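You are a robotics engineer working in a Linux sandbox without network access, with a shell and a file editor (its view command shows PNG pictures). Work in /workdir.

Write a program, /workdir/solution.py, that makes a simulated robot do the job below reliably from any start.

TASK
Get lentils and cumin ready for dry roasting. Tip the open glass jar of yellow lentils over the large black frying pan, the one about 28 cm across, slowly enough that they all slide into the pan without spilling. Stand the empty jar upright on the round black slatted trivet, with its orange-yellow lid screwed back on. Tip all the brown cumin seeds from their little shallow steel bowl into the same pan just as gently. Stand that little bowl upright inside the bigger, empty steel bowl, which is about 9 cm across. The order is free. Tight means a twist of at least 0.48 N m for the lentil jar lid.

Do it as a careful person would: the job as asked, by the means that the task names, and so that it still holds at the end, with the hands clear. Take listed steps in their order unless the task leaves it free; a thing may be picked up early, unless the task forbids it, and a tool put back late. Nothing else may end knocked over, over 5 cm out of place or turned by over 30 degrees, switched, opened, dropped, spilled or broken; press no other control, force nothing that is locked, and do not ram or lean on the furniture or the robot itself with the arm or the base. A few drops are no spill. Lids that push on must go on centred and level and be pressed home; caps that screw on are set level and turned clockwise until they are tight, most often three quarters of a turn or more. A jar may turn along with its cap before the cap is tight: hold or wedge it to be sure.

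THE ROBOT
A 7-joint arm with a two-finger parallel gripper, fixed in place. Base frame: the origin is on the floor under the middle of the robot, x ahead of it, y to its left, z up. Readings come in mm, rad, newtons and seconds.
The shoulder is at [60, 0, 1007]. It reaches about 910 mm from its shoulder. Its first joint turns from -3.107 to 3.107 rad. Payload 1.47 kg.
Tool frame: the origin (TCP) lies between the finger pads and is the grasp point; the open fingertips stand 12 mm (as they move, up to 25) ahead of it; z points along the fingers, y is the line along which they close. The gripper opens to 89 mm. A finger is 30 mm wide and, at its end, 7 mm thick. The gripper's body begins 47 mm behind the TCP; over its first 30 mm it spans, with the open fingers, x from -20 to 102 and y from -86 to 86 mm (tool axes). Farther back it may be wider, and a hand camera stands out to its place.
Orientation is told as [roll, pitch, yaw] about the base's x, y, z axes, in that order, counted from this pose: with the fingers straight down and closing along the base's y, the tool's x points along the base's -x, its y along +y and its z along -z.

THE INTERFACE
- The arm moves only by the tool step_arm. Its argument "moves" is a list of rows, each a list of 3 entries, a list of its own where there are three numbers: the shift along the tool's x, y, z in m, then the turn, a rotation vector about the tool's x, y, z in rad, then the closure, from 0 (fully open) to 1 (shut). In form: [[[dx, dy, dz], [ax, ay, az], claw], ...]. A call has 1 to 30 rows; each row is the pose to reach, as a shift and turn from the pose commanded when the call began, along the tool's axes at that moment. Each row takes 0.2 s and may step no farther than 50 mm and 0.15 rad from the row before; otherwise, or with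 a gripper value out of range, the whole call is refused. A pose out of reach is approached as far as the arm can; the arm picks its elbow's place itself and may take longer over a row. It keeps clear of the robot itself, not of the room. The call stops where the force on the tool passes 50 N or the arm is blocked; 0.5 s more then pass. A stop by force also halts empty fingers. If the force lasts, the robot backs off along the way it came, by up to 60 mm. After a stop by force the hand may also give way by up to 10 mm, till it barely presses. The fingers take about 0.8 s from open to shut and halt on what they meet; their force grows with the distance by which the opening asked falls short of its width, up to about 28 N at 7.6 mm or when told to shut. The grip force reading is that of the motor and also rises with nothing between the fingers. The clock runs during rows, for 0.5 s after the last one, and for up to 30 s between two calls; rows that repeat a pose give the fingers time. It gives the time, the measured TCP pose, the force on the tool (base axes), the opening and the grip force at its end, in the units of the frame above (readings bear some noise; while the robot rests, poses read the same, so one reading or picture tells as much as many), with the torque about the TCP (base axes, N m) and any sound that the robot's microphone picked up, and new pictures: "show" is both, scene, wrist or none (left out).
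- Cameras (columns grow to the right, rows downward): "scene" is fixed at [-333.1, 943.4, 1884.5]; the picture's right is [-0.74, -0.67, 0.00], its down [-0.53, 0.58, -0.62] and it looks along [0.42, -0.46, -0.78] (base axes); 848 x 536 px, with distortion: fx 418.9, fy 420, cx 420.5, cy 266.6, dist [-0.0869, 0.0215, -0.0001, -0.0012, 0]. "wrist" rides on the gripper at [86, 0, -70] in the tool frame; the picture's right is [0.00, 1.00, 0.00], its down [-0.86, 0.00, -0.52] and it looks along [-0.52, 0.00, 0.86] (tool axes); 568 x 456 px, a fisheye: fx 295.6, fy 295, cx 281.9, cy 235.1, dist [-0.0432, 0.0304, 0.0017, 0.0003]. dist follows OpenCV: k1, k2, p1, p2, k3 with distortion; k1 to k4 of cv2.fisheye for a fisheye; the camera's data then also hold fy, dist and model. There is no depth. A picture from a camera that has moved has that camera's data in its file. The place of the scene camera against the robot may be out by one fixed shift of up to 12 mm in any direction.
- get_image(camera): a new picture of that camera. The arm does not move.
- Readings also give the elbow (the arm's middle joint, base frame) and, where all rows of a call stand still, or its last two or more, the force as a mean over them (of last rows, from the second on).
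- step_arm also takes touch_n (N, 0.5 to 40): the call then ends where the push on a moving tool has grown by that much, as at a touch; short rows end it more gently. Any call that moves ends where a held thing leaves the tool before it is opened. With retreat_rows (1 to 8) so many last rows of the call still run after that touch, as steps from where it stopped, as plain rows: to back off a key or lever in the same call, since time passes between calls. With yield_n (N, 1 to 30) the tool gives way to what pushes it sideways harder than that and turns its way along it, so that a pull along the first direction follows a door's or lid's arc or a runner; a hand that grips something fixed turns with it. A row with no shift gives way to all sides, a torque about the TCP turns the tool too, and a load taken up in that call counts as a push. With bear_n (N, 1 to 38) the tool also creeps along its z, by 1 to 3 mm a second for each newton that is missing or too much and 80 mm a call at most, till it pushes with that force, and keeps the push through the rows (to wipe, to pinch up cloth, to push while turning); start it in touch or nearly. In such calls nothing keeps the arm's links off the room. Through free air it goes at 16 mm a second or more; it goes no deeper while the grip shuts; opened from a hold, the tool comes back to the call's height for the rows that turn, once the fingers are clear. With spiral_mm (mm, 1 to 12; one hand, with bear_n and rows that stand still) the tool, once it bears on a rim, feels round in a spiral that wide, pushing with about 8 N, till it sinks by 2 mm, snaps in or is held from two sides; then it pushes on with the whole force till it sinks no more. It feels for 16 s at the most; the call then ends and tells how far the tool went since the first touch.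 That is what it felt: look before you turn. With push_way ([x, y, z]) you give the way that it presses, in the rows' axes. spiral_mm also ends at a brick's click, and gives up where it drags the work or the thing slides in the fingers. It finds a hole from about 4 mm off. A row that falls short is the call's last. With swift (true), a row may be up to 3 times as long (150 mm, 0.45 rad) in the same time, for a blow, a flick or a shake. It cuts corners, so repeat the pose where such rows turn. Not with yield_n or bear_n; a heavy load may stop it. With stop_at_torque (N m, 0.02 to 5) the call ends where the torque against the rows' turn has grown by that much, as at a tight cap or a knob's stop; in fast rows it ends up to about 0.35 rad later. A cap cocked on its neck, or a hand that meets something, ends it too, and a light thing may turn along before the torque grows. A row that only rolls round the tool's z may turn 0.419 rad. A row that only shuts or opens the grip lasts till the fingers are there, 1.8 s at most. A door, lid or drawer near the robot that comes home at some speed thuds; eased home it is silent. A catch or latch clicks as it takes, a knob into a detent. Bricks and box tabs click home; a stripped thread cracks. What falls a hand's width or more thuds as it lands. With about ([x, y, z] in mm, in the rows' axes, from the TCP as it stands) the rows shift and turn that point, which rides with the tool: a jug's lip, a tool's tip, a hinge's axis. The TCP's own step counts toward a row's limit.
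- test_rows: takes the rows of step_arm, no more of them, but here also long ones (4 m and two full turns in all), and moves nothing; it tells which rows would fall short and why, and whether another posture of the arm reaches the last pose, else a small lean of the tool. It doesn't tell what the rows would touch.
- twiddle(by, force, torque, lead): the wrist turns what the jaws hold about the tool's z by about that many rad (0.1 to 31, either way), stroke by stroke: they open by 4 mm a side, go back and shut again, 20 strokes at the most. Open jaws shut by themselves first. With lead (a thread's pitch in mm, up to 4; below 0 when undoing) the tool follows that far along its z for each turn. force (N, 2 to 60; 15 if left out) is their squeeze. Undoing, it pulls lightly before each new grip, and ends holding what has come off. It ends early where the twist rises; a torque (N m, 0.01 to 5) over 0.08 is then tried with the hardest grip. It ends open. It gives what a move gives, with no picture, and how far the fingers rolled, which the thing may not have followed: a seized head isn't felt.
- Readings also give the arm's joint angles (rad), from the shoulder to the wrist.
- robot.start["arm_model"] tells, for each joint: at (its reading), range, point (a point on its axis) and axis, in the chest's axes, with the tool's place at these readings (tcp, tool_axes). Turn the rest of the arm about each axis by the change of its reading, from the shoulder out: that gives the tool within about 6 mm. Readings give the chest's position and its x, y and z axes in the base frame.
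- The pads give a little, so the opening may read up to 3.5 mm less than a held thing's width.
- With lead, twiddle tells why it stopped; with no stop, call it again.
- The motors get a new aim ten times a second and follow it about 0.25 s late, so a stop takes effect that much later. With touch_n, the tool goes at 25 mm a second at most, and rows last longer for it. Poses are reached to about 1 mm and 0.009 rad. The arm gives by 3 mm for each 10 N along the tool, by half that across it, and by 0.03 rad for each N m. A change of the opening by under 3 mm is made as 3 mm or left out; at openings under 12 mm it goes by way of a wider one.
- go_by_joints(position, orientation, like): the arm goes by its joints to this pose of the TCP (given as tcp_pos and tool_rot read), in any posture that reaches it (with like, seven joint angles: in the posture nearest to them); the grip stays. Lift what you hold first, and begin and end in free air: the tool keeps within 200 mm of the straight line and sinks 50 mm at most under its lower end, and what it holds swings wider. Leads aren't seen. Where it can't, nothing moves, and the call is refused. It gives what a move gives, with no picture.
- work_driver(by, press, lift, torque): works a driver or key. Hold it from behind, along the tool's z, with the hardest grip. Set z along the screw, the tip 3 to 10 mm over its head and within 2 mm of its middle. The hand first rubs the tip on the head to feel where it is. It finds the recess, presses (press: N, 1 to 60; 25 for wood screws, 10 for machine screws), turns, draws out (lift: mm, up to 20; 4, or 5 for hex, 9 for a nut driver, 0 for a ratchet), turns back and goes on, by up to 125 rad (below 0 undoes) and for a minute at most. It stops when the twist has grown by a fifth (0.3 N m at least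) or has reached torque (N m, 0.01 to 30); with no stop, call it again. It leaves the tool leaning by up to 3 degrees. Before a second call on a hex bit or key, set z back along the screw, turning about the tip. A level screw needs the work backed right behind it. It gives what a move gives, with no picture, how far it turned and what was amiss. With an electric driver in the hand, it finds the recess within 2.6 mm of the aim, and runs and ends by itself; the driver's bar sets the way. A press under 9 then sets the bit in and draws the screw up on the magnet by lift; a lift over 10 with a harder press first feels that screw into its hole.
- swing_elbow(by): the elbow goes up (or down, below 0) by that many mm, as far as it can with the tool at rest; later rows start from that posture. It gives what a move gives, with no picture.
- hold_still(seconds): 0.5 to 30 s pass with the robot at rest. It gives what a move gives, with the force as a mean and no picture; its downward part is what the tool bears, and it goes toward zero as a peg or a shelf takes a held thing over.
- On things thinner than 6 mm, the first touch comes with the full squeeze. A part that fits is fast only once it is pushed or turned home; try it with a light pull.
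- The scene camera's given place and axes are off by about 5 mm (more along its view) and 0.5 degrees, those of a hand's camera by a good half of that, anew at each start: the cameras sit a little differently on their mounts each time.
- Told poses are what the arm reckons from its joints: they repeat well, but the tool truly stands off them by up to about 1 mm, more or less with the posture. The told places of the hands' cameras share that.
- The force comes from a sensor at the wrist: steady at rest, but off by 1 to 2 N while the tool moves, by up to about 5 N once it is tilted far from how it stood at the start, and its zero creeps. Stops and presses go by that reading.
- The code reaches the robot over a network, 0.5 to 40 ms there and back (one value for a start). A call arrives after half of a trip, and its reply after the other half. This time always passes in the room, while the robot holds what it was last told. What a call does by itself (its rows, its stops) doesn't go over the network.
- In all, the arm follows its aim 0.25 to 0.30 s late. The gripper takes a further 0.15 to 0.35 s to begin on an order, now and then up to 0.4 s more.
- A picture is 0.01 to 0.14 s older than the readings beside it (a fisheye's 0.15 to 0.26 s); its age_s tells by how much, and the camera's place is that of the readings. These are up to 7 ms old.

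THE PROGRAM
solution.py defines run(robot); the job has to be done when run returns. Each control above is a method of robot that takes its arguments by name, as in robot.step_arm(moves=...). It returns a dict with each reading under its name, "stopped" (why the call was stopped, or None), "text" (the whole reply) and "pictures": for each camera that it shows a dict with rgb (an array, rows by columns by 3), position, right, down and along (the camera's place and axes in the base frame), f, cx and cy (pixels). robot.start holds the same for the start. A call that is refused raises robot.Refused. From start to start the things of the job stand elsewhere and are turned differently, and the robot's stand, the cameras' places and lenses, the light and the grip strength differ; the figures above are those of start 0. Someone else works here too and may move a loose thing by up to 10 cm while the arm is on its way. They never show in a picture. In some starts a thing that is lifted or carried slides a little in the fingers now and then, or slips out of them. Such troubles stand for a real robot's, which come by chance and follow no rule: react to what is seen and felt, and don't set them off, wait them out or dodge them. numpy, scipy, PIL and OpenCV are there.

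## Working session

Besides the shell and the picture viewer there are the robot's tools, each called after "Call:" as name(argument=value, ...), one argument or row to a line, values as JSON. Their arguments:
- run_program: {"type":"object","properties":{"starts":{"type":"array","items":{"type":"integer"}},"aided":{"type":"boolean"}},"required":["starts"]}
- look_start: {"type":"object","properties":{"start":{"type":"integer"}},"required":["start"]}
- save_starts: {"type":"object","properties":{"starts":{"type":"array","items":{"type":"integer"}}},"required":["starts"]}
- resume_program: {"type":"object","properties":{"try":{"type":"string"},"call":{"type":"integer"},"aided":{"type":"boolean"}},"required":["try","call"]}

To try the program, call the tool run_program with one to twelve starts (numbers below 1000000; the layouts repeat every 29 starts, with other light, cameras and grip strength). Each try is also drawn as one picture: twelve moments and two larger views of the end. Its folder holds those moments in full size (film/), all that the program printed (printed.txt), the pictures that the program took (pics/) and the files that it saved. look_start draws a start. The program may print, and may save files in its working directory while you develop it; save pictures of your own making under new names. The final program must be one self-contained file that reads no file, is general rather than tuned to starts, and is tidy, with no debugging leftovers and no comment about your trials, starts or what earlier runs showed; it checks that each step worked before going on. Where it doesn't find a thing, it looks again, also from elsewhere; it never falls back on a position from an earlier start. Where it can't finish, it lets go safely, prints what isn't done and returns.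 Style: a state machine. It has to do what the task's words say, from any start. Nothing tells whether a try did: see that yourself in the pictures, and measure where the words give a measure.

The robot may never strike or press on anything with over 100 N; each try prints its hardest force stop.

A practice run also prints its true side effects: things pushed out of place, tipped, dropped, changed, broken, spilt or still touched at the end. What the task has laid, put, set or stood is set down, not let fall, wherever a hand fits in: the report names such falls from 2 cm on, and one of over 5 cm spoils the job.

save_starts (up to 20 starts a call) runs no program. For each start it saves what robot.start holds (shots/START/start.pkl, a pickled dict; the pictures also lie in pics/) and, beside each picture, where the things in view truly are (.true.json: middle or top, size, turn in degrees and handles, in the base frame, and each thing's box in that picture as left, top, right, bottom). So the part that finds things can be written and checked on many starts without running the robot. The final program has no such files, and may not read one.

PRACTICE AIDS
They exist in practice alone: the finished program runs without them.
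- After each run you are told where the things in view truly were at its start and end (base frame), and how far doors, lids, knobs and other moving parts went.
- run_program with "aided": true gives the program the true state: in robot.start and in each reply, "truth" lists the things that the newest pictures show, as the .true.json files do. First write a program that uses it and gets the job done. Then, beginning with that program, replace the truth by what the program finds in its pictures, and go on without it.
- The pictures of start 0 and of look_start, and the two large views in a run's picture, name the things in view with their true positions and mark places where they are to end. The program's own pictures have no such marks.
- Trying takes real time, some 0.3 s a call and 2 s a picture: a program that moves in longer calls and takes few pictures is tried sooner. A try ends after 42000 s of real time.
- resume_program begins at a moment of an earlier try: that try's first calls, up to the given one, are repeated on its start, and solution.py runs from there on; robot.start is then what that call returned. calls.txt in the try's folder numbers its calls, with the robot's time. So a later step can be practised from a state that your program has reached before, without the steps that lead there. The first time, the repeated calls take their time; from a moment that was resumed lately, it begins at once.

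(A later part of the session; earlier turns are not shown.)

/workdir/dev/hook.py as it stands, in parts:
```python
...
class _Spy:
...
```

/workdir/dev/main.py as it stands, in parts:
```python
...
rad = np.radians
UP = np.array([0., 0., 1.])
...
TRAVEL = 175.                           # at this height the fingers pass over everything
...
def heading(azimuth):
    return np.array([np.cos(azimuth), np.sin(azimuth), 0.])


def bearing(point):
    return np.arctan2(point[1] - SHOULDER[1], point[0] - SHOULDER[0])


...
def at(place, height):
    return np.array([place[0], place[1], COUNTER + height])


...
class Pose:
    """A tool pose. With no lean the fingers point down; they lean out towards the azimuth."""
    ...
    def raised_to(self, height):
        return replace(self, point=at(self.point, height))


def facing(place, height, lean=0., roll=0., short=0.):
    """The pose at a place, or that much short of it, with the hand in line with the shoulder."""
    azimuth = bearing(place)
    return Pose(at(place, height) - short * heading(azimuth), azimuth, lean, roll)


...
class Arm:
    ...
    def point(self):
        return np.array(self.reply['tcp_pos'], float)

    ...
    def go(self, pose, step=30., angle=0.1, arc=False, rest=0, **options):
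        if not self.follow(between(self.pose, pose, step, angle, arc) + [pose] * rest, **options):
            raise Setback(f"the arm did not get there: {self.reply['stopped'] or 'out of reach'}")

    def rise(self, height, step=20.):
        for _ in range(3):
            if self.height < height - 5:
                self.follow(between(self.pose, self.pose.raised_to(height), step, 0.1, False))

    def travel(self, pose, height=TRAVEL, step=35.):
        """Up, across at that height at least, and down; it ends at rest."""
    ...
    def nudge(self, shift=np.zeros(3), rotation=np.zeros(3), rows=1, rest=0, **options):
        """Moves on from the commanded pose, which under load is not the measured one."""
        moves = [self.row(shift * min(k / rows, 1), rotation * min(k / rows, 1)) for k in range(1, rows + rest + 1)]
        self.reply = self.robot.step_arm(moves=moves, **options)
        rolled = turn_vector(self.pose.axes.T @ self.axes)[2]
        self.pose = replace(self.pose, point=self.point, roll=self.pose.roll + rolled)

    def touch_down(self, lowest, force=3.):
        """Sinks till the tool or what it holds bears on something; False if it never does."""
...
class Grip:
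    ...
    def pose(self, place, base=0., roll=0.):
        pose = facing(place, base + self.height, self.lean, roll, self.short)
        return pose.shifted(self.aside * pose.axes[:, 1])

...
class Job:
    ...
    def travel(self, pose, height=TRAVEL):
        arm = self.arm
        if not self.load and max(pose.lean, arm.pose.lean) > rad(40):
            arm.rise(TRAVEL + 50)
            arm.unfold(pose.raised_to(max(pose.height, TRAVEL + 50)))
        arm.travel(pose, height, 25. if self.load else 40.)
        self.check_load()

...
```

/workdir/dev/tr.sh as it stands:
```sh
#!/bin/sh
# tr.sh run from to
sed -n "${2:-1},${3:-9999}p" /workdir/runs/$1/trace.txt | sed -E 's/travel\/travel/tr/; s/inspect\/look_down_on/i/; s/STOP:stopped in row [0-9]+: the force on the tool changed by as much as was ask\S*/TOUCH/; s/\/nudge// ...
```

View /workdir/runs/027_start1/film.png

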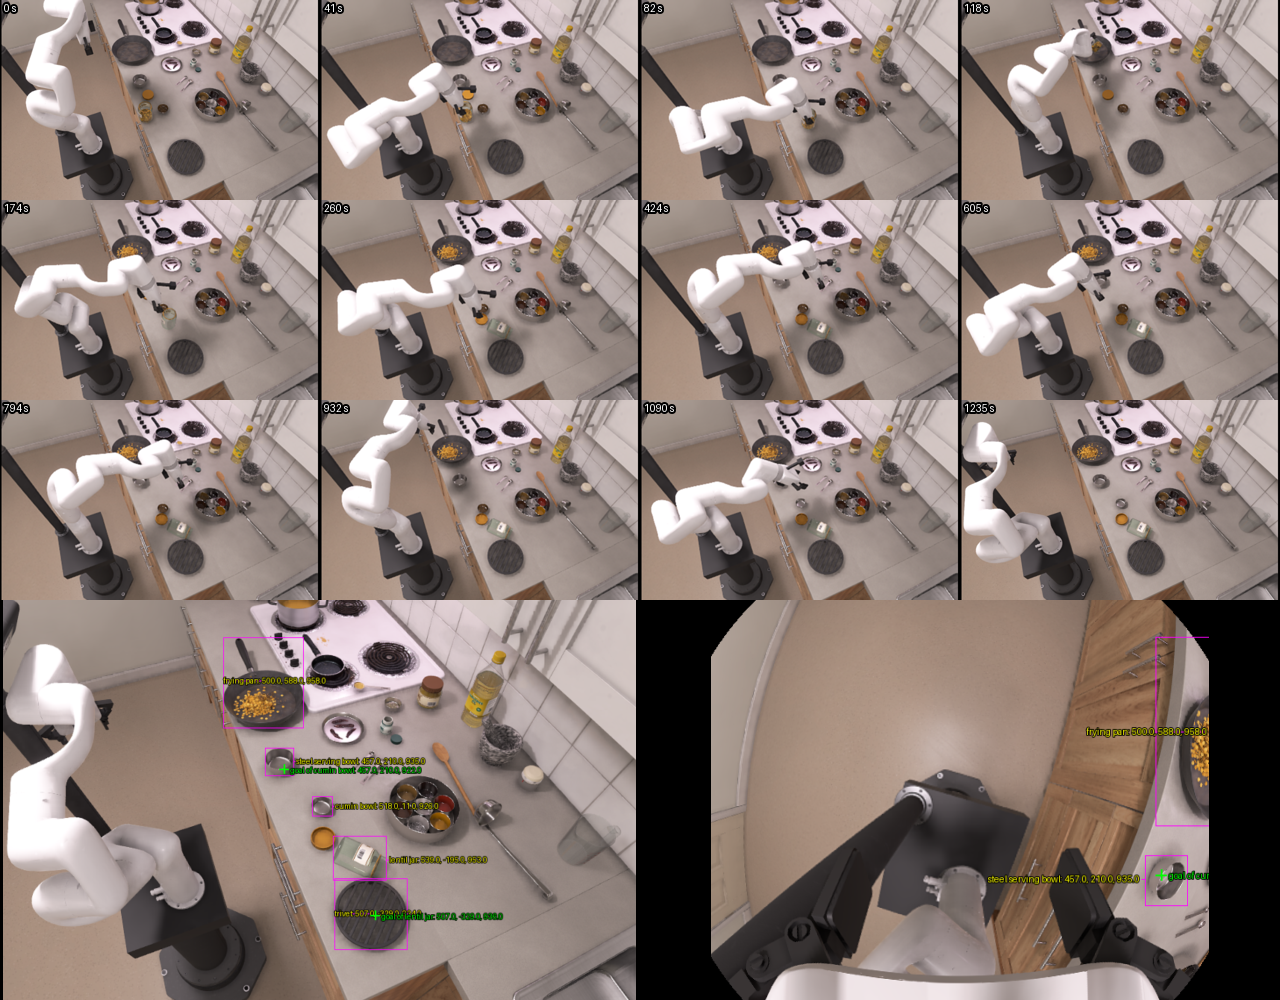

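```bash
cd /workdir; f(){ grep -n "$2" runs/$1/trace.txt | head -1 | cut -d: -f1; }; for r in 027_start4 027_start5; do n=$(f $r cap_jar/lift); echo == $r; dev/tr.sh $r $n $((n+36)) | sed -E 's/ q\[[^]]*\]//' | grep -v "set_gap\|i/tr/go.*| $\| look " | cut -c1-190; done
```

```text
== 027_start4
101 190s cap_jar/lift/go [296.3,367.6,966.5] F[-0.3,0.3,-0.3] T0.0 g68.4   | lid [296,367,953] y-45 t0
102 192s cap_jar/find/i/tr/rise [296.9,368.5,1089.3] F[0.2,-0.1,-0.3] T0.0 g68.4   | lid [297,368,1076] y-45 t0
103 196s cap_jar/find/i/tr/go [356.1,275.5,1090.1] F[-0.5,0.1,-0.1] T-0.02 g68.4   | lid [359,278,1078] y-115 t20
105 202s cap_jar/seat_lid/tr/go [419.7,334.2,1088.9] F[0.2,0.0,0.3] T0.0 g68.4   | lid [420,335,1076] y33 t1
106 204s cap_jar/seat_lid/tr/go [419.6,334.9,1076.0] F[0.1,0.0,-0.6] T0.0 g68.4   | lid [420,335,1063] y34 t0
107 205s cap_jar/seat_lid/go [419.9,334.1,1075.3] F[-0.4,0.1,-0.2] T0.0 g68.4   | 
108 206s cap_jar/seat_lid/touch_down [419.9,334.2,1075.3] F[-0.4,0.0,-0.2] T0.0 g68.4   | 
109 210s cap_jar/seat_lid/touch_down [419.6,334.4,1050.2] F[-0.6,0.0,0.2] T-0.01 g67.9 TOUCH  | lid [420,335,1037] y34 t0
110 211s cap_jar/seat_lid/touch_down [419.5,334.2,1050.2] F[-0.8,-0.3,1.9] T-0.01 g67.9   | 
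111 214s cap_jar/screw_lid [420.9,335.7,1049.2] F[0.3,1.2,14.4] T0.07 g67.9   | jar [422,335,976] y-46 t0; lid [422,335,1036] y-26 t0
112 217s cap_jar/screw_lid [421.7,335.5,1048.3] F[0.6,0.6,14.4] T0.07 g67.9   | lid [422,335,1036] y-86 t0
113 220s cap_jar/screw_lid [421.8,335.4,1047.6] F[-0.1,-0.1,15.2] T0.07 g67.9   | lid [422,335,1035] y-145 t0
114 222s cap_jar/screw_lid [421.8,335.0,1046.9] F[0.3,-1.6,14.6] T0.04 g67.9   | lid [421,335,1034] y155 t0
115 226s cap_jar/screw_lid [420.9,335.4,1043.6] F[-0.1,0.9,13.4] T0.18 g67.3   | jar [421,336,976] y-88 t0; lid [421,336,1034] y99 t0
116 227s cap_jar/screw_lid [420.8,335.3,1043.6] F[0.9,1.2,2.4] T0.01 g67.3   | 
118 230s cap_jar/let_go/go [419.9,334.9,1112.5] F[0.1,0.6,-0.3] T0.0 g81.5   | 
123 243s tighten_lid/press_and_twist/tr/go [419.7,335.7,1091.0] F[-0.3,0.1,-0.0] T0.0 g88.4   | 
125 246s tighten_lid/press_and_twist/go [419.7,335.8,1080.8] F[0.0,0.4,0.1] T0.0 g19.1   | 
126 247s tighten_lid/press_and_twist/touch_down [419.7,335.8,1080.7] F[-0.1,0.2,0.2] T0.0 g19.1   | 
127 249s tighten_lid/press_and_twist/touch_down [419.9,335.8,1067.2] F[-0.1,-0.2,0.8] T0.01 g19.1 TOUCH  | 
128 250s tighten_lid/press_and_twist/touch_down [419.9,335.8,1067.1] F[-0.1,-0.1,2.3] T0.01 g19.1   | 
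129 252s tighten_lid/press_and_twist [420.0,335.7,1066.8] F[-2.3,-2.4,13.0] T0.0 g19.7   | 
130 252s tighten_lid/press_and_twist [419.8,335.5,1066.7] F[-2.5,-0.3,23.0] T-0.02 g20.0   | 
131 253s tighten_lid/press_and_twist [419.8,335.6,1066.7] F[-3.8,-1.7,31.3] T-0.02 g20.9   | 
132 254s tighten_lid/press_and_twist [419.3,335.5,1066.4] F[-4.5,-2.7,41.5] T-0.01 g22.0   | 
133 256s tighten_lid/press_and_twist [419.1,335.3,1065.5] F[-1.9,-0.6,43.6] T-0.01 g26.7   | 
134 258s tighten_lid/press_and_twist [418.6,335.4,1065.2] F[-0.5,-0.3,44.4] T0.23 g28.1   | lid [421,336,1034] y96 t0
135 259s tighten_lid/press_and_twist [416.0,333.2,1073.9] F[0.0,0.8,0.1] T0.01 g21.5 STOP:stopped in row 5: the held thing left the tool; the commanded pose is   | lid [419,336,1035] y96 
== 027_start5
75 154s cap_jar/lift/go [332.0,403.5,966.0] F[-0.2,0.0,0.3] T0.01 g67.5   | lid [332,403,953] y-45 t1
76 156s cap_jar/find/i/tr/rise [331.5,404.2,1090.3] F[-0.4,0.2,-0.2] T0.0 g67.5   | lid [331,404,1077] y-45 t0
77 158s cap_jar/find/i/tr/go [446.5,299.3,1089.0] F[-0.2,0.0,0.3] T-0.01 g67.5   | lid [450,302,1076] y-63 t20
79 165s cap_jar/seat_lid/tr/go [514.7,352.4,1090.1] F[-0.2,-0.2,0.4] T0.01 g67.5   | lid [516,352,1077] y86 t0
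80 166s cap_jar/seat_lid/tr/go [515.0,352.3,1075.9] F[0.2,0.0,-0.1] T0.01 g67.5   | lid [516,352,1063] y86 t0
81 167s cap_jar/seat_lid/go [515.1,352.3,1075.3] F[-0.1,0.1,0.1] T0.01 g67.5   | 
82 168s cap_jar/seat_lid/touch_down [515.1,352.3,1075.2] F[-0.0,0.1,0.1] T0.01 g67.5   | 
83 171s cap_jar/seat_lid/touch_down [515.8,352.3,1059.0] F[-0.2,0.0,0.5] T0.01 g67.5 TOUCH  | lid [517,353,1046] y87 t0
84 172s cap_jar/seat_lid/touch_down [515.8,352.3,1058.9] F[0.1,0.2,2.0] T0.02 g67.5   | 
85 190s cap_jar/seat_lid [512.2,354.8,1059.9] F[0.1,-0.7,8.2] T0.08 g67.5  ['the tool went since the first touch: [-3.5,2.4,1.0]'] | jar [513,353,978] y67 t3; lid [513,355,1047] y86 t0
86 192s cap_jar/screw_lid [509.4,358.1,1056.2] F[-3.7,-1.1,12.7] T0.09 g67.5   | jar [504,358,979] y18 t6; lid [510,358,1044] y25 t14
87 196s cap_jar/screw_lid [510.7,360.1,1054.8] F[-0.3,3.6,14.7] T0.06 g67.5   | jar [512,368,979] y-42 t5; lid [511,360,1043] y-34 t17
88 198s cap_jar/screw_lid [514.7,355.9,1054.2] F[4.4,-1.4,14.8] T0.02 g67.5   | jar [525,356,978] y-98 t4; lid [515,355,1042] y-95 t18
89 201s cap_jar/screw_lid [511.4,354.9,1053.3] F[-2.1,-4.3,15.6] T0.05 g67.5   | jar [515,346,977] y-152 t2; lid [511,355,1041] y-155 t19
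90 204s cap_jar/screw_lid [512.5,357.8,1052.7] F[2.3,1.3,14.5] T0.12 g67.5   | jar [509,353,976] y153 t0; lid [513,358,1041] y145 t17
91 206s cap_jar/screw_lid [511.8,358.0,1053.1] F[2.4,1.2,5.6] T0.0 g67.5   | 
93 210s cap_jar/let_go/go [510.8,357.4,1119.9] F[0.2,0.0,0.1] T0.0 g81.5   | 
98 222s tighten_lid/press_and_twist/tr/go [510.9,348.4,1089.3] F[-0.2,0.1,-0.2] T0.01 g88.8   | 
100 226s tighten_lid/press_and_twist/go [511.2,347.7,1081.9] F[-0.3,0.1,0.0] T0.02 g18.8   | 
101 227s tighten_lid/press_and_twist/touch_down [511.2,347.7,1081.9] F[-0.3,0.2,0.1] T0.01 g18.8   | 
102 229s tighten_lid/press_and_twist/touch_down [510.9,347.8,1071.3] F[-0.4,-0.1,0.3] T0.01 g18.8 TOUCH  | 
103 230s tighten_lid/press_and_twist/touch_down [511.0,347.8,1071.2] F[-0.4,0.1,2.0] T0.0 g18.8   | 
105 233s recover/rise [510.3,348.0,1089.1] F[-0.3,-0.1,0.0] T0.01 g30.8   | 
109 242s tighten_lid/press_and_twist/tr/go [511.5,347.6,1089.7] F[-0.3,0.1,0.0] T0.0 g88.8   | 
111 245s tighten_lid/press_and_twist/go [510.8,348.0,1081.4] F[-0.2,0.1,0.1] T0.01 g19.2   | 
```

```bash
cd /workdir; grep "press_and_twist/nudge" runs/027_start6/trace.txt | sed -E 's/ q\[[^]]*\]//; s/tighten_lid.press_and_twist.nudge//; s/, /,/g' | cut -c1-150 | head -48
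```

```text
121 244s  [405.9,304.0,1066.5] F[-0.7,-0.2,12.7] T0.0 g18.7   | 
122 245s  [406.1,304.0,1066.3] F[-2.5,-2.3,23.6] T0.0 g19.0   | 
123 246s  [406.0,304.1,1066.2] F[-2.9,-3.4,32.3] T0.01 g20.1   | 
124 247s  [405.5,304.0,1066.0] F[-2.9,-3.3,42.3] T0.0 g21.1   | 
125 248s  [405.5,303.8,1065.9] F[-1.9,-1.2,45.2] T0.4 g21.1   | lid [406,304,1034] y119 t0
126 249s  [405.1,303.9,1065.8] F[-2.3,-3.2,46.6] T0.45 g21.8   | lid [406,304,1034] y116 t0
127 250s  [405.3,303.9,1065.8] F[-0.4,0.8,44.6] T0.51 g21.1   | lid [406,304,1034] y114 t0
128 251s  [405.1,304.0,1065.6] F[0.3,2.3,44.7] T0.52 g21.8   | 
129 253s  [405.9,304.3,1060.5] F[2.1,2.1,39.1] T0.14 g41.1   | 
130 254s  [401.9,300.9,1080.7] F[0.0,-0.2,-0.2] T0.0 g19.7 STOP:stopped in row 5: the held thing left the tool; the commanded pose is   | 
143 274s  [405.1,303.5,1066.3] F[-2.4,-2.2,13.2] T0.01 g19.0   | 
144 275s  [405.1,303.4,1066.1] F[-2.9,-2.4,23.9] T0.0 g19.7   | 
145 276s  [404.6,303.2,1066.0] F[-2.1,-2.2,32.2] T0.01 g20.4   | 
146 277s  [404.5,303.2,1065.8] F[-4.0,-2.5,42.9] T-0.02 g21.1   | 
147 278s  [404.1,303.4,1065.6] F[-2.1,-3.0,44.9] T0.41 g21.8   | 
148 280s  [404.5,303.9,1061.9] F[3.0,2.3,38.9] T0.02 g38.1   | 
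149 281s  [401.3,300.3,1076.9] F[-0.1,-0.2,-0.3] T0.0 g19.7 STOP:stopped in row 5: the held thing left the tool; the commanded pose is   | 
162 301s  [406.3,302.5,1066.6] F[-2.2,-1.9,13.2] T0.01 g19.7   | 
163 302s  [405.9,302.3,1066.4] F[-1.8,-2.9,23.6] T0.02 g20.1   | 
164 303s  [405.7,302.2,1065.9] F[-2.7,-3.2,32.2] T0.02 g20.7   | 
165 304s  [405.2,302.2,1065.7] F[-3.3,-2.8,42.0] T0.01 g21.8   | 
166 305s  [404.7,302.4,1065.6] F[-2.3,-2.2,43.9] T0.42 g22.1   | jar [406,304,976] y96 t0; lid [406,304,1034] y111 t0
167 306s  [404.4,302.8,1065.5] F[-0.9,-1.0,45.0] T0.5 g22.1   | 
168 307s  [404.5,303.1,1065.2] F[0.0,1.6,46.0] T0.52 g22.4   | jar [406,305,976] y94 t0; lid [406,305,1034] y109 t0
169 309s  [405.3,303.5,1064.1] F[3.1,3.9,41.5] T0.18 g27.5   | 
170 311s  [402.2,299.9,1087.3] F[0.3,0.2,-0.1] T0.01 g22.8 STOP:stopped in row 6: the held thing left the tool; the commanded pose is   | 
182 330s  [406.0,304.1,1066.5] F[-0.1,-0.1,12.3] T0.0 g19.0   | 
183 331s  [406.1,304.0,1066.3] F[-2.5,-2.2,23.3] T0.0 g19.7   | 
184 332s  [406.2,303.9,1066.1] F[-2.3,-3.5,32.0] T0.03 g20.4   | 
185 333s  [406.1,303.8,1065.9] F[-3.7,-3.2,41.9] T-0.02 g21.8   | 
186 334s  [405.6,303.7,1065.8] F[-1.9,-1.5,45.4] T0.0 g22.1   | 
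187 335s  [405.8,303.9,1065.5] F[-0.7,-1.1,44.5] T0.44 g22.1   | 
188 337s  [406.3,304.1,1061.8] F[3.6,4.1,36.7] T0.09 g38.4   | 
189 338s  [403.3,300.5,1076.4] F[0.1,-0.3,-0.3] T0.0 g22.1 STOP:stopped in row 5: the held thing left the tool; the commanded pose is   | 
202 359s  [406.7,303.6,1066.2] F[-0.6,0.0,12.4] T-0.01 g19.0   | 
203 360s  [406.8,303.6,1066.0] F[-2.5,-2.2,23.1] T0.0 g20.1   | 
204 361s  [406.5,303.6,1065.8] F[-3.1,-3.0,31.6] T0.0 g20.4   | 
205 363s  [406.1,303.6,1065.9] F[-5.5,-3.6,41.5] T-0.06 g18.7   | 
206 364s  [405.1,303.2,1065.9] F[-3.0,-1.3,44.9] T-0.1 g19.0   | 
207 366s  [404.5,303.0,1065.7] F[-1.1,-1.7,44.3] T0.23 g13.9   | 
208 368s  [404.7,303.2,1065.8] F[1.0,0.0,45.8] T0.34 g11.9   | 
209 368s  [404.6,303.1,1065.7] F[-0.9,-1.2,46.8] T0.45 g11.2   | 
210 370s  [404.2,303.2,1065.6] F[-0.2,-1.3,45.1] T0.48 g11.2   | 
211 370s  [404.4,303.4,1065.5] F[-0.7,-0.7,46.7] T0.47 g11.2   | 
212 372s  [403.9,303.8,1065.5] F[0.7,1.7,44.6] T0.45 g11.2   | 
213 372s  [404.1,303.8,1065.3] F[0.8,0.7,46.0] T0.45 g11.6   | 
214 373s  [404.0,304.1,1065.1] F[-0.9,-0.8,46.5] T0.43 g11.9   | 
215 374s  [404.1,304.2,1065.0] F[1.5,1.4,44.7] T0.4 g12.2   | 
```

```bash
cd /workdir; cat > dev/x1.py <<'E'

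def _rel(spy):
    T=spy.T
    return (int(T['jar']['yaw']),int((T['lid']['yaw']-T['jar']['yaw'])%360),T['jar']['centre']) if 'jar' in T and 'lid' in T else None
def _say(spy,a,f0,t0,tag):
    print(tag,a.point.round(1),(a.force-f0).round(1),(a.torque-t0).round(2),'g',a.gap,a.reply['grip_force'],_rel(spy),(a.reply['stopped'] or '')[:60])
def run(robot):
    spy=_Spy(robot); job=Job(spy); spy.job=job; a=job.arm
    a.pose=Pose(a.point,bearing(a.point),rad(20))
    jar=np.array(spy.T['lid']['centre'][:2],float)
    job.travel(facing(jar,TRAVEL,roll=rad(-30)))
    a.go(a.pose.raised_to(130),10.,rest=3)
    f0,t0=a.force,a.torque
    print(a.touch_down(65,4.)); _say(spy,a,f0,t0,'touch')
    robot.get_image(camera='wrist'); robot.get_image(camera='scene')
    press=46; n=0
    for k in range(18):
        f,t=a.force-f0,a.torque-t0
        turning=f[2]>press-3; n+=turning
        a.nudge(np.append(0.3*f[:2],np.clip(0.5*(f[2]-press),-6,5)),np.append(0.02*t[:2],-rad(3)*turning),rest=1)
        _say(spy,a,f0,t0,'t' if turning else 'p')
        if n>9: break
    robot.get_image(camera='wrist')
    a.nudge(45*UP,rows=6); a.rise(TRAVEL); _say(spy,a,f0,t0,'up')
E
cat dev/main.py dev/hook.py dev/x1.py > solution.py
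```

```text
(no output)
```

Call:
resume_program(
  try="runs/024_start0",
  call=105,
  aided=true,
)

```text
start 0: the program ran to its end; ended at 240 s after 26 calls; force stops 0; side effects: none; picture: runs/028_start0/film.png
truly, at the start (base frame, mm): lentil jar middle [518.0, 304.0, 976.0], turned 55.0 degrees; frying pan middle [8.0, 699.0, 958.0], turned 135.0 degrees; trivet middle [660.0, 101.0, 924.0], turned 138.0 degrees; cumin bowl middle [337.0, 468.0, 926.0], turned -135.0 degrees; steel serving bowl middle [191.0, 390.0, 935.0], turned 42.0 degrees; lentil jar lid middle [332.0, 332.0, 922.0], turned -45.0 degrees
truly, at the end (base frame, mm): lentil jar middle [502.0, 304.0, 976.0], turned -18.0 degrees; frying pan middle [8.0, 699.0, 958.0], turned 135.0 degrees; trivet middle [660.0, 101.0, 924.0], turned 138.0 degrees; cumin bowl middle [337.0, 468.0, 926.0], turned -135.0 degrees; steel serving bowl middle [191.0, 390.0, 935.0], turned 42.0 degrees; lentil jar lid middle [502.0, 304.0, 1034.0], turned 120.0 degrees; garam masala cup middle [649.0, 366.0, 937.0], turned -45.0 degrees; ground coriander cup middle [647.0, 430.0, 937.0], turned -45.0 degrees; salt cup middle [706.0, 336.0, 937.0], turned -45.0 degrees; measuring teaspoon middle [524.0, 494.0, 917.0], turned -107.0 degrees; spare spice cup middle [703.0, 400.0, 937.0], turned -45.0 degrees; round spice box middle [703.0, 400.0, 943.0], turned -45.0 degrees; quarter teaspoon middle [482.0, 523.0, 916.0], turned -113.0 degrees; peppercorns cup middle [701.0, 464.0, 937.0], turned -45.0 degrees; turmeric cup middle [760.0, 370.0, 937.0], turned -45.0 degrees; top right drawer unit pan drawer middle [552.0, 298.0, 778.0], slid to 0.0 (shut 0.0, open 475.0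)
truly, parts that move: top right drawer unit pan drawer slides from 0 (shut) to 475 (open) mm: 0 at the start, 0 to 0 on the way, 0 at the end
True
touch [502.2 305.2 994.9] [-0.5  0.   2. ] [-0.13 -0.12 -0.02] g 88.4 0.0 (3, 146, [502.0, 305.0, 976.0]) 
p [502.5 305.4 994.7] [-2.3 -1.  11. ] [-0.14 -0.09 -0.02] g 88.4 0.2 (3, 146, [502.0, 305.0, 976.0]) 
p [502.7 305.3 994.5] [-2.  -2.2 18.8] [-0.05  0.16  0.  ] g 88.4 0.1 (3, 146, [502.0, 305.0, 976.0]) 
p [502.8 305.3 994.5] [-1.8 -1.4 25.1] [-0.17  0.11  0.  ] g 88.4 0.0 (3, 146, [502.0, 305.0, 976.0]) 
p [503.  305.5 994.4] [-2.2 -2.  33.5] [-0.19  0.24  0.  ] g 88.4 0.1 (3, 146, [502.0, 305.0, 976.0]) 
p [503.  305.5 994.3] [-5.1 -3.6 41.7] [-0.16  0.13  0.  ] g 88.4 0.1 (3, 146, [502.0, 305.0, 976.0]) 
p [503.  305.5 994.3] [-1.2 -0.7 43.7] [-0.26  0.26 -0.02] g 88.4 0.1 (3, 146, [502.0, 305.0, 976.0]) 
t [503.  305.4 994.2] [-1.8 -1.  45.3] [-0.23  0.25  0.33] g 88.4 0.1 (3, 144, [502.0, 305.0, 976.0]) 
t [502.8 305.2 994.2] [-1.6 -0.8 46.4] [-0.2   0.1   0.47] g 88.4 0.1 (3, 141, [502.0, 305.0, 976.0]) 
t [502.8 305.  994.1] [-0.4 -1.4 44.6] [-0.06  0.12  0.53] g 88.4 0.0 (3, 138, [502.0, 305.0, 976.0]) 
t [502.9 304.8 994.1] [ 1.   0.6 45.5] [-0.13  0.14  0.46] g 88.4 0.2 (0, 138, [502.0, 304.0, 976.0]) 
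t [502.8 305.  994.1] [-1.4 -0.8 45.6] [-0.05 -0.01  0.52] g 88.4 0.0 (-3, 138, [502.0, 305.0, 976.0]) 
t [502.9 304.7 994.2] [ 0.1 -0.1 45.3] [-0.07  0.02  0.47] g 88.4 0.0 (-6, 138, [502.0, 305.0, 976.0]) 
t [502.7 304.5 994.2] [ 0.1 -1.4 46.8] [-0.04  0.03  0.45] g 88.4 0.0 (-8, 137, [502.0, 304.0, 976.0]) 
t [502.5 304.5 994.2] [-1.3 -0.8 45.7] [-0.02  0.06  0.37] g 88.4 0.0 (-12, 138, [502.0, 304.0, 976.0]) 
t [502.2 304.4 994.1] [ 0.2 -0.2 45.7] [ 0.   -0.01  0.44] g 88.4 0.0 (-14, 138, [502.0, 304.0, 976.0]) 
t [502.3 304.2 994.1] [-2.1 -1.2 46.2] [ 0.01 -0.07  0.45] g 88.4 0.0 (-17, 138, [502.0, 304.0, 976.0]) 
up [ 496.6  302.  1090. ] [-0.3  0.6 -0.1] [-0.13 -0.09  0.  ] g 88.4 0.1 (-17, 138, [502.0, 304.0, 976.0])
```

```bash
cd /workdir; python - <<'E'
s=open('dev/x1.py').read()
s=s[:s.index("def run(robot)")]+'''def run(robot):
    spy=_Spy(robot); job=Job(spy); spy.job=job; a=job.arm
    a.pose=Pose(a.point,bearing(a.point),rad(20))
    jar=np.array(spy.T['lid']['centre'][:2],float)
    job.travel(facing(jar,TRAVEL,roll=rad(-60)))
    a.go(a.pose.raised_to(90),10.,rest=3); a.nudge(rest=3)
    f0,t0=a.force,a.torque
    a.touch_down(65,4.); _say(spy,a,f0,t0,'touch')
    press=46
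    def settle(n):
        for k in range(n):
            f,t=a.force-f0,a.torque-t0
            if abs(f[2]-press)<1.2 and abs(t[2])<0.05 and np.abs(t[:2]).max()<0.12: break
            a.nudge(np.append(0.3*f[:2],np.clip(0.6*(f[2]-press),-7,5)),np.append(0.025*t[:2],0.06*t[2]),rest=1)
        _say(spy,a,f0,t0,'  settled')
    settle(10)
    for thr,per,rows in ((0.4,1,20),(0.5,1,20),(0.55,1,20),(0.6,1,20),(0.6,3,8),(0.65,3,8),(0.7,6,5),(0.6,10,3)):
        a.nudge(rotation=-rad(per*rows)*UP,rows=rows,stop_at_torque=thr); _say(spy,a,f0,t0,'twist %.2f %d'%(thr,per))
        settle(5)
    a.nudge(45*UP,rows=6); a.rise(TRAVEL); _say(spy,a,f0,t0,'up')
'''
open('dev/x1.py','w').write(s)
E
cat dev/main.py dev/hook.py dev/x1.py > solution.py
```

```text
(no output)
```

Call:
resume_program(
  try="runs/024_start0",
  call=105,
  aided=true,
)

```text
start 0: the program ran to its end; ended at 284 s after 60 calls; force stops 0; side effects: none; picture: runs/029_start0/film.png
truly, at the start (base frame, mm): lentil jar middle [518.0, 304.0, 976.0], turned 55.0 degrees; frying pan middle [8.0, 699.0, 958.0], turned 135.0 degrees; trivet middle [660.0, 101.0, 924.0], turned 138.0 degrees; cumin bowl middle [337.0, 468.0, 926.0], turned -135.0 degrees; steel serving bowl middle [191.0, 390.0, 935.0], turned 42.0 degrees; lentil jar lid middle [332.0, 332.0, 922.0], turned -45.0 degrees
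truly, at the end (base frame, mm): lentil jar middle [505.0, 304.0, 976.0], turned -102.0 degrees; frying pan middle [8.0, 699.0, 958.0], turned 135.0 degrees; trivet middle [660.0, 101.0, 924.0], turned 138.0 degrees; cumin bowl middle [337.0, 468.0, 926.0], turned -135.0 degrees; steel serving bowl middle [191.0, 390.0, 935.0], turned 42.0 degrees; lentil jar lid middle [505.0, 304.0, 1034.0], turned 36.0 degrees; garam masala cup middle [649.0, 366.0, 937.0], turned -45.0 degrees; ground coriander cup middle [647.0, 430.0, 937.0], turned -45.0 degrees; salt cup middle [706.0, 336.0, 937.0], turned -45.0 degrees; measuring teaspoon middle [524.0, 494.0, 917.0], turned -107.0 degrees; spare spice cup middle [703.0, 400.0, 937.0], turned -45.0 degrees; round spice box middle [703.0, 400.0, 943.0], turned -45.0 degrees; quarter teaspoon middle [482.0, 523.0, 916.0], turned -113.0 degrees; peppercorns cup middle [701.0, 464.0, 937.0], turned -45.0 degrees; turmeric cup middle [760.0, 370.0, 937.0], turned -45.0 degrees; top right drawer unit pan drawer middle [552.0, 298.0, 778.0], slid to 0.0 (shut 0.0, open 475.0)
truly, parts that move: top right drawer unit pan drawer slides from 0 (shut) to 475 (open) mm: 0 at the start, 0 to 0 on the way, 0 at the end
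touch [501.9 305.2 994.8] [-0.4 -0.6  1.6] [ 0.04 -0.01 -0.01] g 88.4 0.1 (3, 146, [502.0, 305.0, 976.0]) 
  settled [502.3 305.5 994.2] [-3.9 -2.7 45.3] [-0.08  0.11 -0.04] g 88.4 0.0 (3, 146, [502.0, 305.0, 976.0]) 
twist 0.40 1 [503.1 306.2 995.3] [-2.6 -1.5  4.9] [0.01 0.03 0.  ] g 88.4 0.1 (3, 144, [502.0, 305.0, 976.0]) stopped in row 3: the torque grew by the amount asked; the c
  settled [502.7 305.9 994.2] [-1.5 -1.1 42.8] [-0.21  0.34  0.16] g 88.4 0.1 (3, 144, [502.0, 305.0, 976.0]) 
twist 0.50 1 [503.2 305.8 994.2] [-0.6 -1.9 42.1] [-0.17  0.21  0.54] g 88.4 0.0 (-10, 139, [503.0, 305.0, 976.0]) 
  settled [503.2 305.4 994.1] [ 0.2  0.9 45.4] [-0.11  0.07 -0.05] g 88.4 0.1 (-10, 139, [503.0, 305.0, 976.0]) 
twist 0.55 1 [503.6 305.9 995.3] [-2.1 -1.6  4.9] [0.08 0.07 0.02] g 88.4 0.0 (-10, 139, [503.0, 305.0, 976.0]) stopped in row 3: the torque grew by the amount asked; the c
  settled [503.5 305.9 994.1] [-2.5 -0.4 44.3] [-0.3   0.29 -0.26] g 88.4 0.1 (-10, 139, [503.0, 305.0, 976.0]) 
twist 0.60 1 [503.9 305.9 995.2] [-2.5 -1.9  4.8] [ 0.11 -0.01  0.02] g 88.4 0.0 (-10, 139, [503.0, 305.0, 976.0]) stopped in row 3: the torque grew by the amount asked; the c
  settled [504.1 306.7 994.4] [ 1.2  1.2 43.1] [-0.49  0.84 -0.06] g 88.4 0.0 (-10, 139, [503.0, 305.0, 976.0]) 
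twist 0.60 3 [504.8 305.3 995.6] [-2.6 -1.3  5.5] [0.06 0.06 0.02] g 88.4 0.0 (-21, 138, [503.0, 303.0, 977.0]) stopped in row 5: the torque grew by the amount asked; the c
  settled [504.8 304.9 994.4] [-2.4 -1.5 43.1] [-0.22  0.13  0.15] g 88.4 0.0 (-21, 138, [503.0, 303.0, 977.0]) 
twist 0.65 3 [506.  304.3 994.2] [-0.8 -3.  44.1] [-0.16  0.19  0.4 ] g 88.4 0.1 (-44, 138, [504.0, 303.0, 976.0]) 
  settled [504.9 303.8 994.1] [ 2.1  0.3 44.3] [-0.1   0.22  0.16] g 88.4 0.0 (-44, 138, [504.0, 303.0, 976.0]) 
twist 0.70 6 [504.6 303.3 994.1] [ 0.1 -0.7 45.1] [-0.07  0.1   0.34] g 88.4 0.1 (-73, 137, [503.0, 304.0, 976.0]) 
  settled [504.7 303.1 993.9] [-0.9 -1.1 47.1] [ 0.04  0.04 -0.01] g 88.4 0.1 (-73, 137, [503.0, 304.0, 976.0]) 
twist 0.60 10 [505.4 303.5 994.1] [ 1.3  0.7 47.3] [-0.05  0.15  0.27] g 88.4 0.0 (-103, 138, [504.0, 305.0, 976.0]) 
  settled [505.2 303.5 994. ] [-1.1 -0.3 46. ] [ 0.01 -0.05 -0.04] g 88.4 0.2 (-103, 138, [504.0, 305.0, 976.0]) 
up [ 499.4  301.2 1090.1] [-0.  -0.4 -0.2] [ 0.07 -0.01 -0.02] g 88.4 0.2 (-103, 138, [504.0, 305.0, 976.0])
```

```bash
cd /workdir; python - <<'E'
s=open('dev/x1.py').read()
s=s[:s.index("def run(robot)")]+'''def run(robot):
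    spy=_Spy(robot); job=Job(spy); spy.job=job; a=job.arm
    a.pose=Pose(a.point,bearing(a.point),rad(20))
    jar=np.array(spy.T['lid']['centre'][:2],float)
    job.travel(facing(jar,TRAVEL,roll=rad(-120)))
    a.go(a.pose.raised_to(90),10.,rest=3); a.nudge(rest=3)
    f0,t0=a.force,a.torque
    a.touch_down(65,4.); _say(spy,a,f0,t0,'touch')
    press=47.3
    def settle(n):
        for k in range(n):
            f,t=a.force-f0,a.torque-t0
            if abs(f[2]-press)<0.8 and np.abs(t[:2]).max()<0.15 and np.abs(f[:2]).max()<2: break
            a.nudge(np.append(0.25*f[:2],np.clip(0.6*(f[2]-press),-9,5)),np.append(0.02*t[:2],0),rest=1)
        _say(spy,a,f0,t0,'  settled %d'%k)
    for thr,per,rows in ((2,0.5,30),(2,0.5,10),(0.56,0.5,20),(0.59,1,12),(0.62,1,12),(0.62,0.3,20),(0.65,2,8)):
        settle(12)
        T=(a.torque-t0)[2]
        a.nudge(rotation=-rad(per*rows)*UP,rows=rows,stop_at_torque=max(0.02,thr-T)); _say(spy,a,f0,t0,'twist %.2f %.1f'%(thr,per))
    settle(12)
    for k in range(12):
        a.nudge(rotation=rad(1)*UP,rows=2); _say(spy,a,f0,t0,'back')
    a.nudge(45*UP,rows=6); a.rise(TRAVEL); _say(spy,a,f0,t0,'up')
'''
open('dev/x1.py','w').write(s)
E
cat dev/main.py dev/hook.py dev/x1.py > solution.py
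```

```text
(no output)
```

Call:
resume_program(
  try="runs/024_start0",
  call=105,
  aided=true,
)

```text
start 0: the program ran to its end; ended at 306 s after 74 calls; force stops 0; side effects: none; picture: runs/030_start0/film.png
truly, at the start (base frame, mm): lentil jar middle [518.0, 304.0, 976.0], turned 55.0 degrees; frying pan middle [8.0, 699.0, 958.0], turned 135.0 degrees; trivet middle [660.0, 101.0, 924.0], turned 138.0 degrees; cumin bowl middle [337.0, 468.0, 926.0], turned -135.0 degrees; steel serving bowl middle [191.0, 390.0, 935.0], turned 42.0 degrees; lentil jar lid middle [332.0, 332.0, 922.0], turned -45.0 degrees
truly, at the end (base frame, mm): lentil jar middle [501.0, 307.0, 976.0], turned -22.0 degrees; frying pan middle [8.0, 699.0, 958.0], turned 135.0 degrees; trivet middle [660.0, 101.0, 924.0], turned 138.0 degrees; cumin bowl middle [337.0, 468.0, 926.0], turned -135.0 degrees; steel serving bowl middle [191.0, 390.0, 935.0], turned 42.0 degrees; lentil jar lid middle [501.0, 307.0, 1034.0], turned 116.0 degrees; garam masala cup middle [649.0, 366.0, 937.0], turned -45.0 degrees; ground coriander cup middle [647.0, 430.0, 937.0], turned -45.0 degrees; salt cup middle [706.0, 336.0, 937.0], turned -45.0 degrees; measuring teaspoon middle [524.0, 494.0, 917.0], turned -107.0 degrees; spare spice cup middle [703.0, 400.0, 937.0], turned -45.0 degrees; round spice box middle [703.0, 400.0, 943.0], turned -45.0 degrees; quarter teaspoon middle [482.0, 523.0, 916.0], turned -113.0 degrees; peppercorns cup middle [701.0, 464.0, 937.0], turned -45.0 degrees; turmeric cup middle [760.0, 370.0, 937.0], turned -45.0 degrees; top right drawer unit pan drawer middle [552.0, 298.0, 778.0], slid to 0.0 (shut 0.0, open 475.0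)
truly, parts that move: top right drawer unit pan drawer slides from 0 (shut) to 475 (open) mm: 0 at the start, 0 to 0 on the way, 0 at the end
 g 88.4 0.1 (-16, 138, [502.0, 306.0, 976.0]) stopped in row 3: the torque grew by the amount asked; the c
  settled 9 [503.  306.3 994.2] [ 0.1  1.2 47.4] [-0.1   0.08 -0.04] g 88.4 0.2 (-16, 138, [502.0, 306.0, 976.0]) 
twist 0.62 1.0 [503.1 306.1 994.9] [-1.4 -1.4  3.5] [0.02 0.   0.  ] g 88.4 0.0 (-25, 137, [502.0, 306.0, 977.0]) stopped in row 11: the torque grew by the amount asked; the 
  settled 9 [502.8 306.3 994. ] [-1.8 -1.7 48.1] [-0.02  0.08  0.01] g 88.4 0.1 (-25, 137, [502.0, 306.0, 977.0]) 
twist 0.62 0.3 [503.4 306.7 995. ] [-2.  -1.7  4.4] [-0.04  0.03 -0.01] g 88.4 0.0 (-25, 137, [502.0, 306.0, 977.0]) stopped in row 8: the torque grew by the amount asked; the c
  settled 9 [502.9 306.5 993.9] [-1.8 -1.8 46.6] [ 0.05 -0.05  0.  ] g 88.4 0.1 (-25, 137, [502.0, 306.0, 977.0]) 
twist 0.65 2.0 [503.3 307.  994.8] [-1.9 -1.6  4.8] [ 0.03 -0.03  0.  ] g 88.4 0.1 (-32, 137, [502.0, 307.0, 977.0]) stopped in row 6: the torque grew by the amount asked; the c
  settled 8 [503.2 307.  993.9] [ 0.4 -0.2 47.2] [-0.03  0.09 -0.01] g 88.4 0.1 (-32, 137, [502.0, 307.0, 977.0]) 
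back [503.2 307.  994. ] [ 2.1  1.1 45.7] [-0.11  0.21 -0.21] g 88.4 0.0 (-32, 137, [502.0, 307.0, 977.0]) 
back [503.2 307.  994. ] [ 1.2  1.7 47. ] [-0.19  0.2  -0.5 ] g 88.4 0.1 (-32, 137, [502.0, 307.0, 977.0]) 
back [503.1 307.1 994. ] [ 0.9  0.9 47.2] [-0.1   0.17 -0.59] g 88.4 0.1 (-32, 137, [502.0, 307.0, 977.0]) 
back [503.1 307.  994. ] [ 0.5  1.9 46.9] [-0.12  0.15 -0.6 ] g 88.4 0.1 (-30, 137, [502.0, 307.0, 976.0]) 
back [503. 307. 994.] [-0.3  1.8 46.9] [-0.16  0.14 -0.59] g 88.4 0.0 (-30, 137, [502.0, 307.0, 976.0]) 
back [503.  306.9 994. ] [-2.8 -0.  47.7] [-0.05  0.02 -0.63] g 88.4 0.0 (-28, 137, [502.0, 307.0, 976.0]) 
back [502.9 307.  994. ] [ 0.4  1.3 47.5] [-0.14  0.16 -0.59] g 88.4 0.1 (-28, 137, [502.0, 307.0, 976.0]) 
back [503.  306.9 994. ] [-2.2  0.2 47.6] [-0.06  0.07 -0.59] g 88.4 0.1 (-28, 139, [502.0, 307.0, 976.0]) 
back [502.9 306.8 994. ] [-0.6  0.8 47.3] [-0.04  0.06 -0.61] g 88.4 0.0 (-26, 137, [502.0, 307.0, 976.0]) 
back [502.9 306.8 994. ] [-0.8  0.6 47.3] [ 0.01  0.03 -0.62] g 88.4 0.1 (-26, 137, [502.0, 307.0, 976.0]) 
back [503.  306.9 994. ] [-1.9 -0.3 47.8] [-0.07  0.12 -0.61] g 88.4 0.1 (-24, 137, [502.0, 307.0, 976.0]) 
back [503.1 306.9 994. ] [-1.9 -0.3 47.8] [-0.06  0.11 -0.6 ] g 88.4 0.0 (-24, 137, [502.0, 307.0, 976.0]) 
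up [ 497.9  304.2 1089.4] [-0.5  0.3 -0.4] [-0.04 -0.06 -0.02] g 88.4 0.0 (-22, 138, [501.0, 307.0, 977.0])
```

```bash
cd /workdir; python - <<'E'
s=open('dev/x1.py').read()
s=s[:s.index("def run(robot)")]+'''def run(robot):
    spy=_Spy(robot); job=Job(spy); spy.job=job; a=job.arm; a.claw=1.
    a.pose=facing(a.point,a.height,roll=rad(-150))
    jar=np.array(spy.T['jar']['centre'][:2],float); print(spy.T['jar'],spy.T['lid'],a.point)
    off=a.point[:2]-np.array(spy.T['lid']['centre'][:2])
    for d,ang in ((0,0),(1.2,0),(1.2,180),(2,0),(2,90),(2,180),(2,270),(3.5,45),(3.5,225),(6,135),(6,315),(10,0)):
        p=at(jar+off,147)+d*heading(rad(ang))
        a.go(replace(a.pose,point=p),5.,rest=3)
        f0,t0=a.force,a.torque
        a.nudge(-UP*16,rows=16,touch_n=3); a.nudge(-UP*1.5,rest=2)
        f,t=a.force-f0,a.torque-t0
        lever=np.array([-t[1],t[0]])/f[2]*1000
        print(d,ang,'h %.1f'%a.height,f.round(1),t.round(2),'contact r %.0f dir %.0f (want %d)'%(np.hypot(*lever),np.degrees(np.arctan2(lever[1],lever[0]))%360,(ang+180)%360),spy.T['jar']['centre'],spy.T['jar']['tilt'])
        a.nudge(UP*(150-a.height),rows=3); 
'''
open('dev/x2.py','w').write(s)
E
cat dev/main.py dev/hook.py dev/x2.py > solution.py
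```

```text
(no output)
```

Call:
resume_program(
  try="runs/027_start5",
  call=82,
  aided=true,
)

```text
start 5: the program ran to its end; ended at 240 s after 48 calls; force stops 0; side effects: lentil jar/cap is still touched; picture: runs/031_start5/film.png
truly, at the start (base frame, mm): lentil jar middle [470.0, 391.0, 976.0], turned 64.0 degrees; frying pan middle [9.0, 769.0, 958.0], turned 135.0 degrees; trivet middle [677.0, 132.0, 924.0], turned -107.0 degrees; cumin bowl middle [395.0, 474.0, 926.0], turned 96.0 degrees; steel serving bowl middle [291.0, 567.0, 935.0], turned 127.0 degrees
truly, at the end (base frame, mm): lentil jar middle [513.0, 350.0, 976.0], turned 64.0 degrees; frying pan middle [9.0, 769.0, 958.0], turned 135.0 degrees; trivet middle [677.0, 132.0, 924.0], turned -107.0 degrees; cumin bowl middle [395.0, 474.0, 926.0], turned 96.0 degrees; steel serving bowl middle [291.0, 567.0, 935.0], turned 127.0 degrees; lentil jar lid middle [524.0, 352.0, 1050.0], turned 86.0 degrees; garam masala cup middle [649.0, 436.0, 937.0], turned -45.0 degrees; salt cup middle [706.0, 406.0, 937.0], turned -45.0 degrees; ground coriander cup middle [647.0, 500.0, 937.0], turned -45.0 degrees; spare spice cup middle [704.0, 470.0, 937.0], turned -45.0 degrees; round spice box middle [704.0, 470.0, 943.0], turned -45.0 degrees; measuring teaspoon middle [524.0, 565.0, 917.0], turned -107.0 degrees; turmeric cup middle [760.0, 440.0, 937.0], turned -45.0 degrees; quarter teaspoon middle [482.0, 594.0, 916.0], turned -113.0 degrees; peppercorns cup middle [701.0, 534.0, 937.0], turned -45.0 degrees; chilli powder cup middle [758.0, 504.0, 937.0], turned -45.0 degrees
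truly, parts that move: top right drawer unit pan drawer slides from 0 (shut) to 475 (open) mm: 0 at the start, 0 to 0 on the way, 0 at the end; front right knob turns from 0 (shut) to 180 (open) degrees: 0 at the start, 0 to 0 on the way, 0 at the end; front right coil turns from 0 (shut) to 100 (open) degrees: -0 at the start, -0 to -0 on the way, -0 at the end; back right knob turns from 0 (shut) to 180 (open) degrees: 0 at the start, 0 to 0 on the way, 0 at the end
{'name': 'lentil jar', 'centre': [514.0, 352.0, 976.0], 'size': [78.0, 78.0, 123.0], 'yaw': 64.0, 'tilt': 0, 'foot_top_z': [915.0, 1038.0]} {'name': 'lentil jar lid', 'centre': [516.0, 352.0, 1062.0], 'size': [69.0, 68.0, 15.0], 'yaw': 87.0, 'tilt': 0, 'foot_top_z': [1054.0, 1069.0]} [ 515.1  352.4 1074.7]
0 0 h 143.9 [0.3 0.3 2.3] [-0.12 -0.01  0.01] contact r 53 dir 275 (want 180) [514.0, 352.0, 976.0] 0
1.2 0 h 143.8 [0.5 0.  2. ] [0.03 0.08 0.01] contact r 44 dir 159 (want 180) [514.0, 352.0, 976.0] 0
1.2 180 h 143.9 [-0.1  0.3  2.9] [-0.09 -0.04  0.  ] contact r 34 dir 294 (want 0) [514.0, 352.0, 976.0] 0
2 0 h 143.9 [ 0.5 -0.   2.2] [ 0.04  0.1  -0.02] contact r 49 dir 158 (want 180) [514.0, 352.0, 976.0] 0
2 90 h 143.8 [0.1 0.2 1.9] [-0.04  0.   -0.02] contact r 21 dir 270 (want 270) [514.0, 352.0, 976.0] 0
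2 180 h 143.9 [0.1 0.4 2. ] [-0.11 -0.07  0.02] contact r 64 dir 302 (want 0) [514.0, 352.0, 976.0] 0
2 270 h 135.5 [-0.7 -0.7  2.2] [ 0.09 -0.07  0.  ] contact r 52 dir 52 (want 90) [514.0, 350.0, 977.0] 0
3.5 45 h 144.0 [0.3 0.1 2.3] [-0.08  0.04  0.02] contact r 39 dir 243 (want 225) [514.0, 350.0, 977.0] 0
3.5 225 h 143.6 [0.2 0.1 2.1] [-0.05 -0.04  0.01] contact r 31 dir 309 (want 45) [514.0, 350.0, 977.0] 0
6 135 h 143.9 [0.1 0.1 2.1] [ 0.02 -0.05  0.01] contact r 26 dir 22 (want 315) [514.0, 350.0, 977.0] 0
6 315 h 143.9 [0.3 0.1 2.1] [-0.03  0.07  0.  ] contact r 36 dir 203 (want 135) [514.0, 350.0, 977.0] 0
10 0 h 143.8 [0.3 0.1 2. ] [ 0.08  0.06 -0.02] contact r 49 dir 127 (want 180) [514.0, 350.0, 977.0] 0
```

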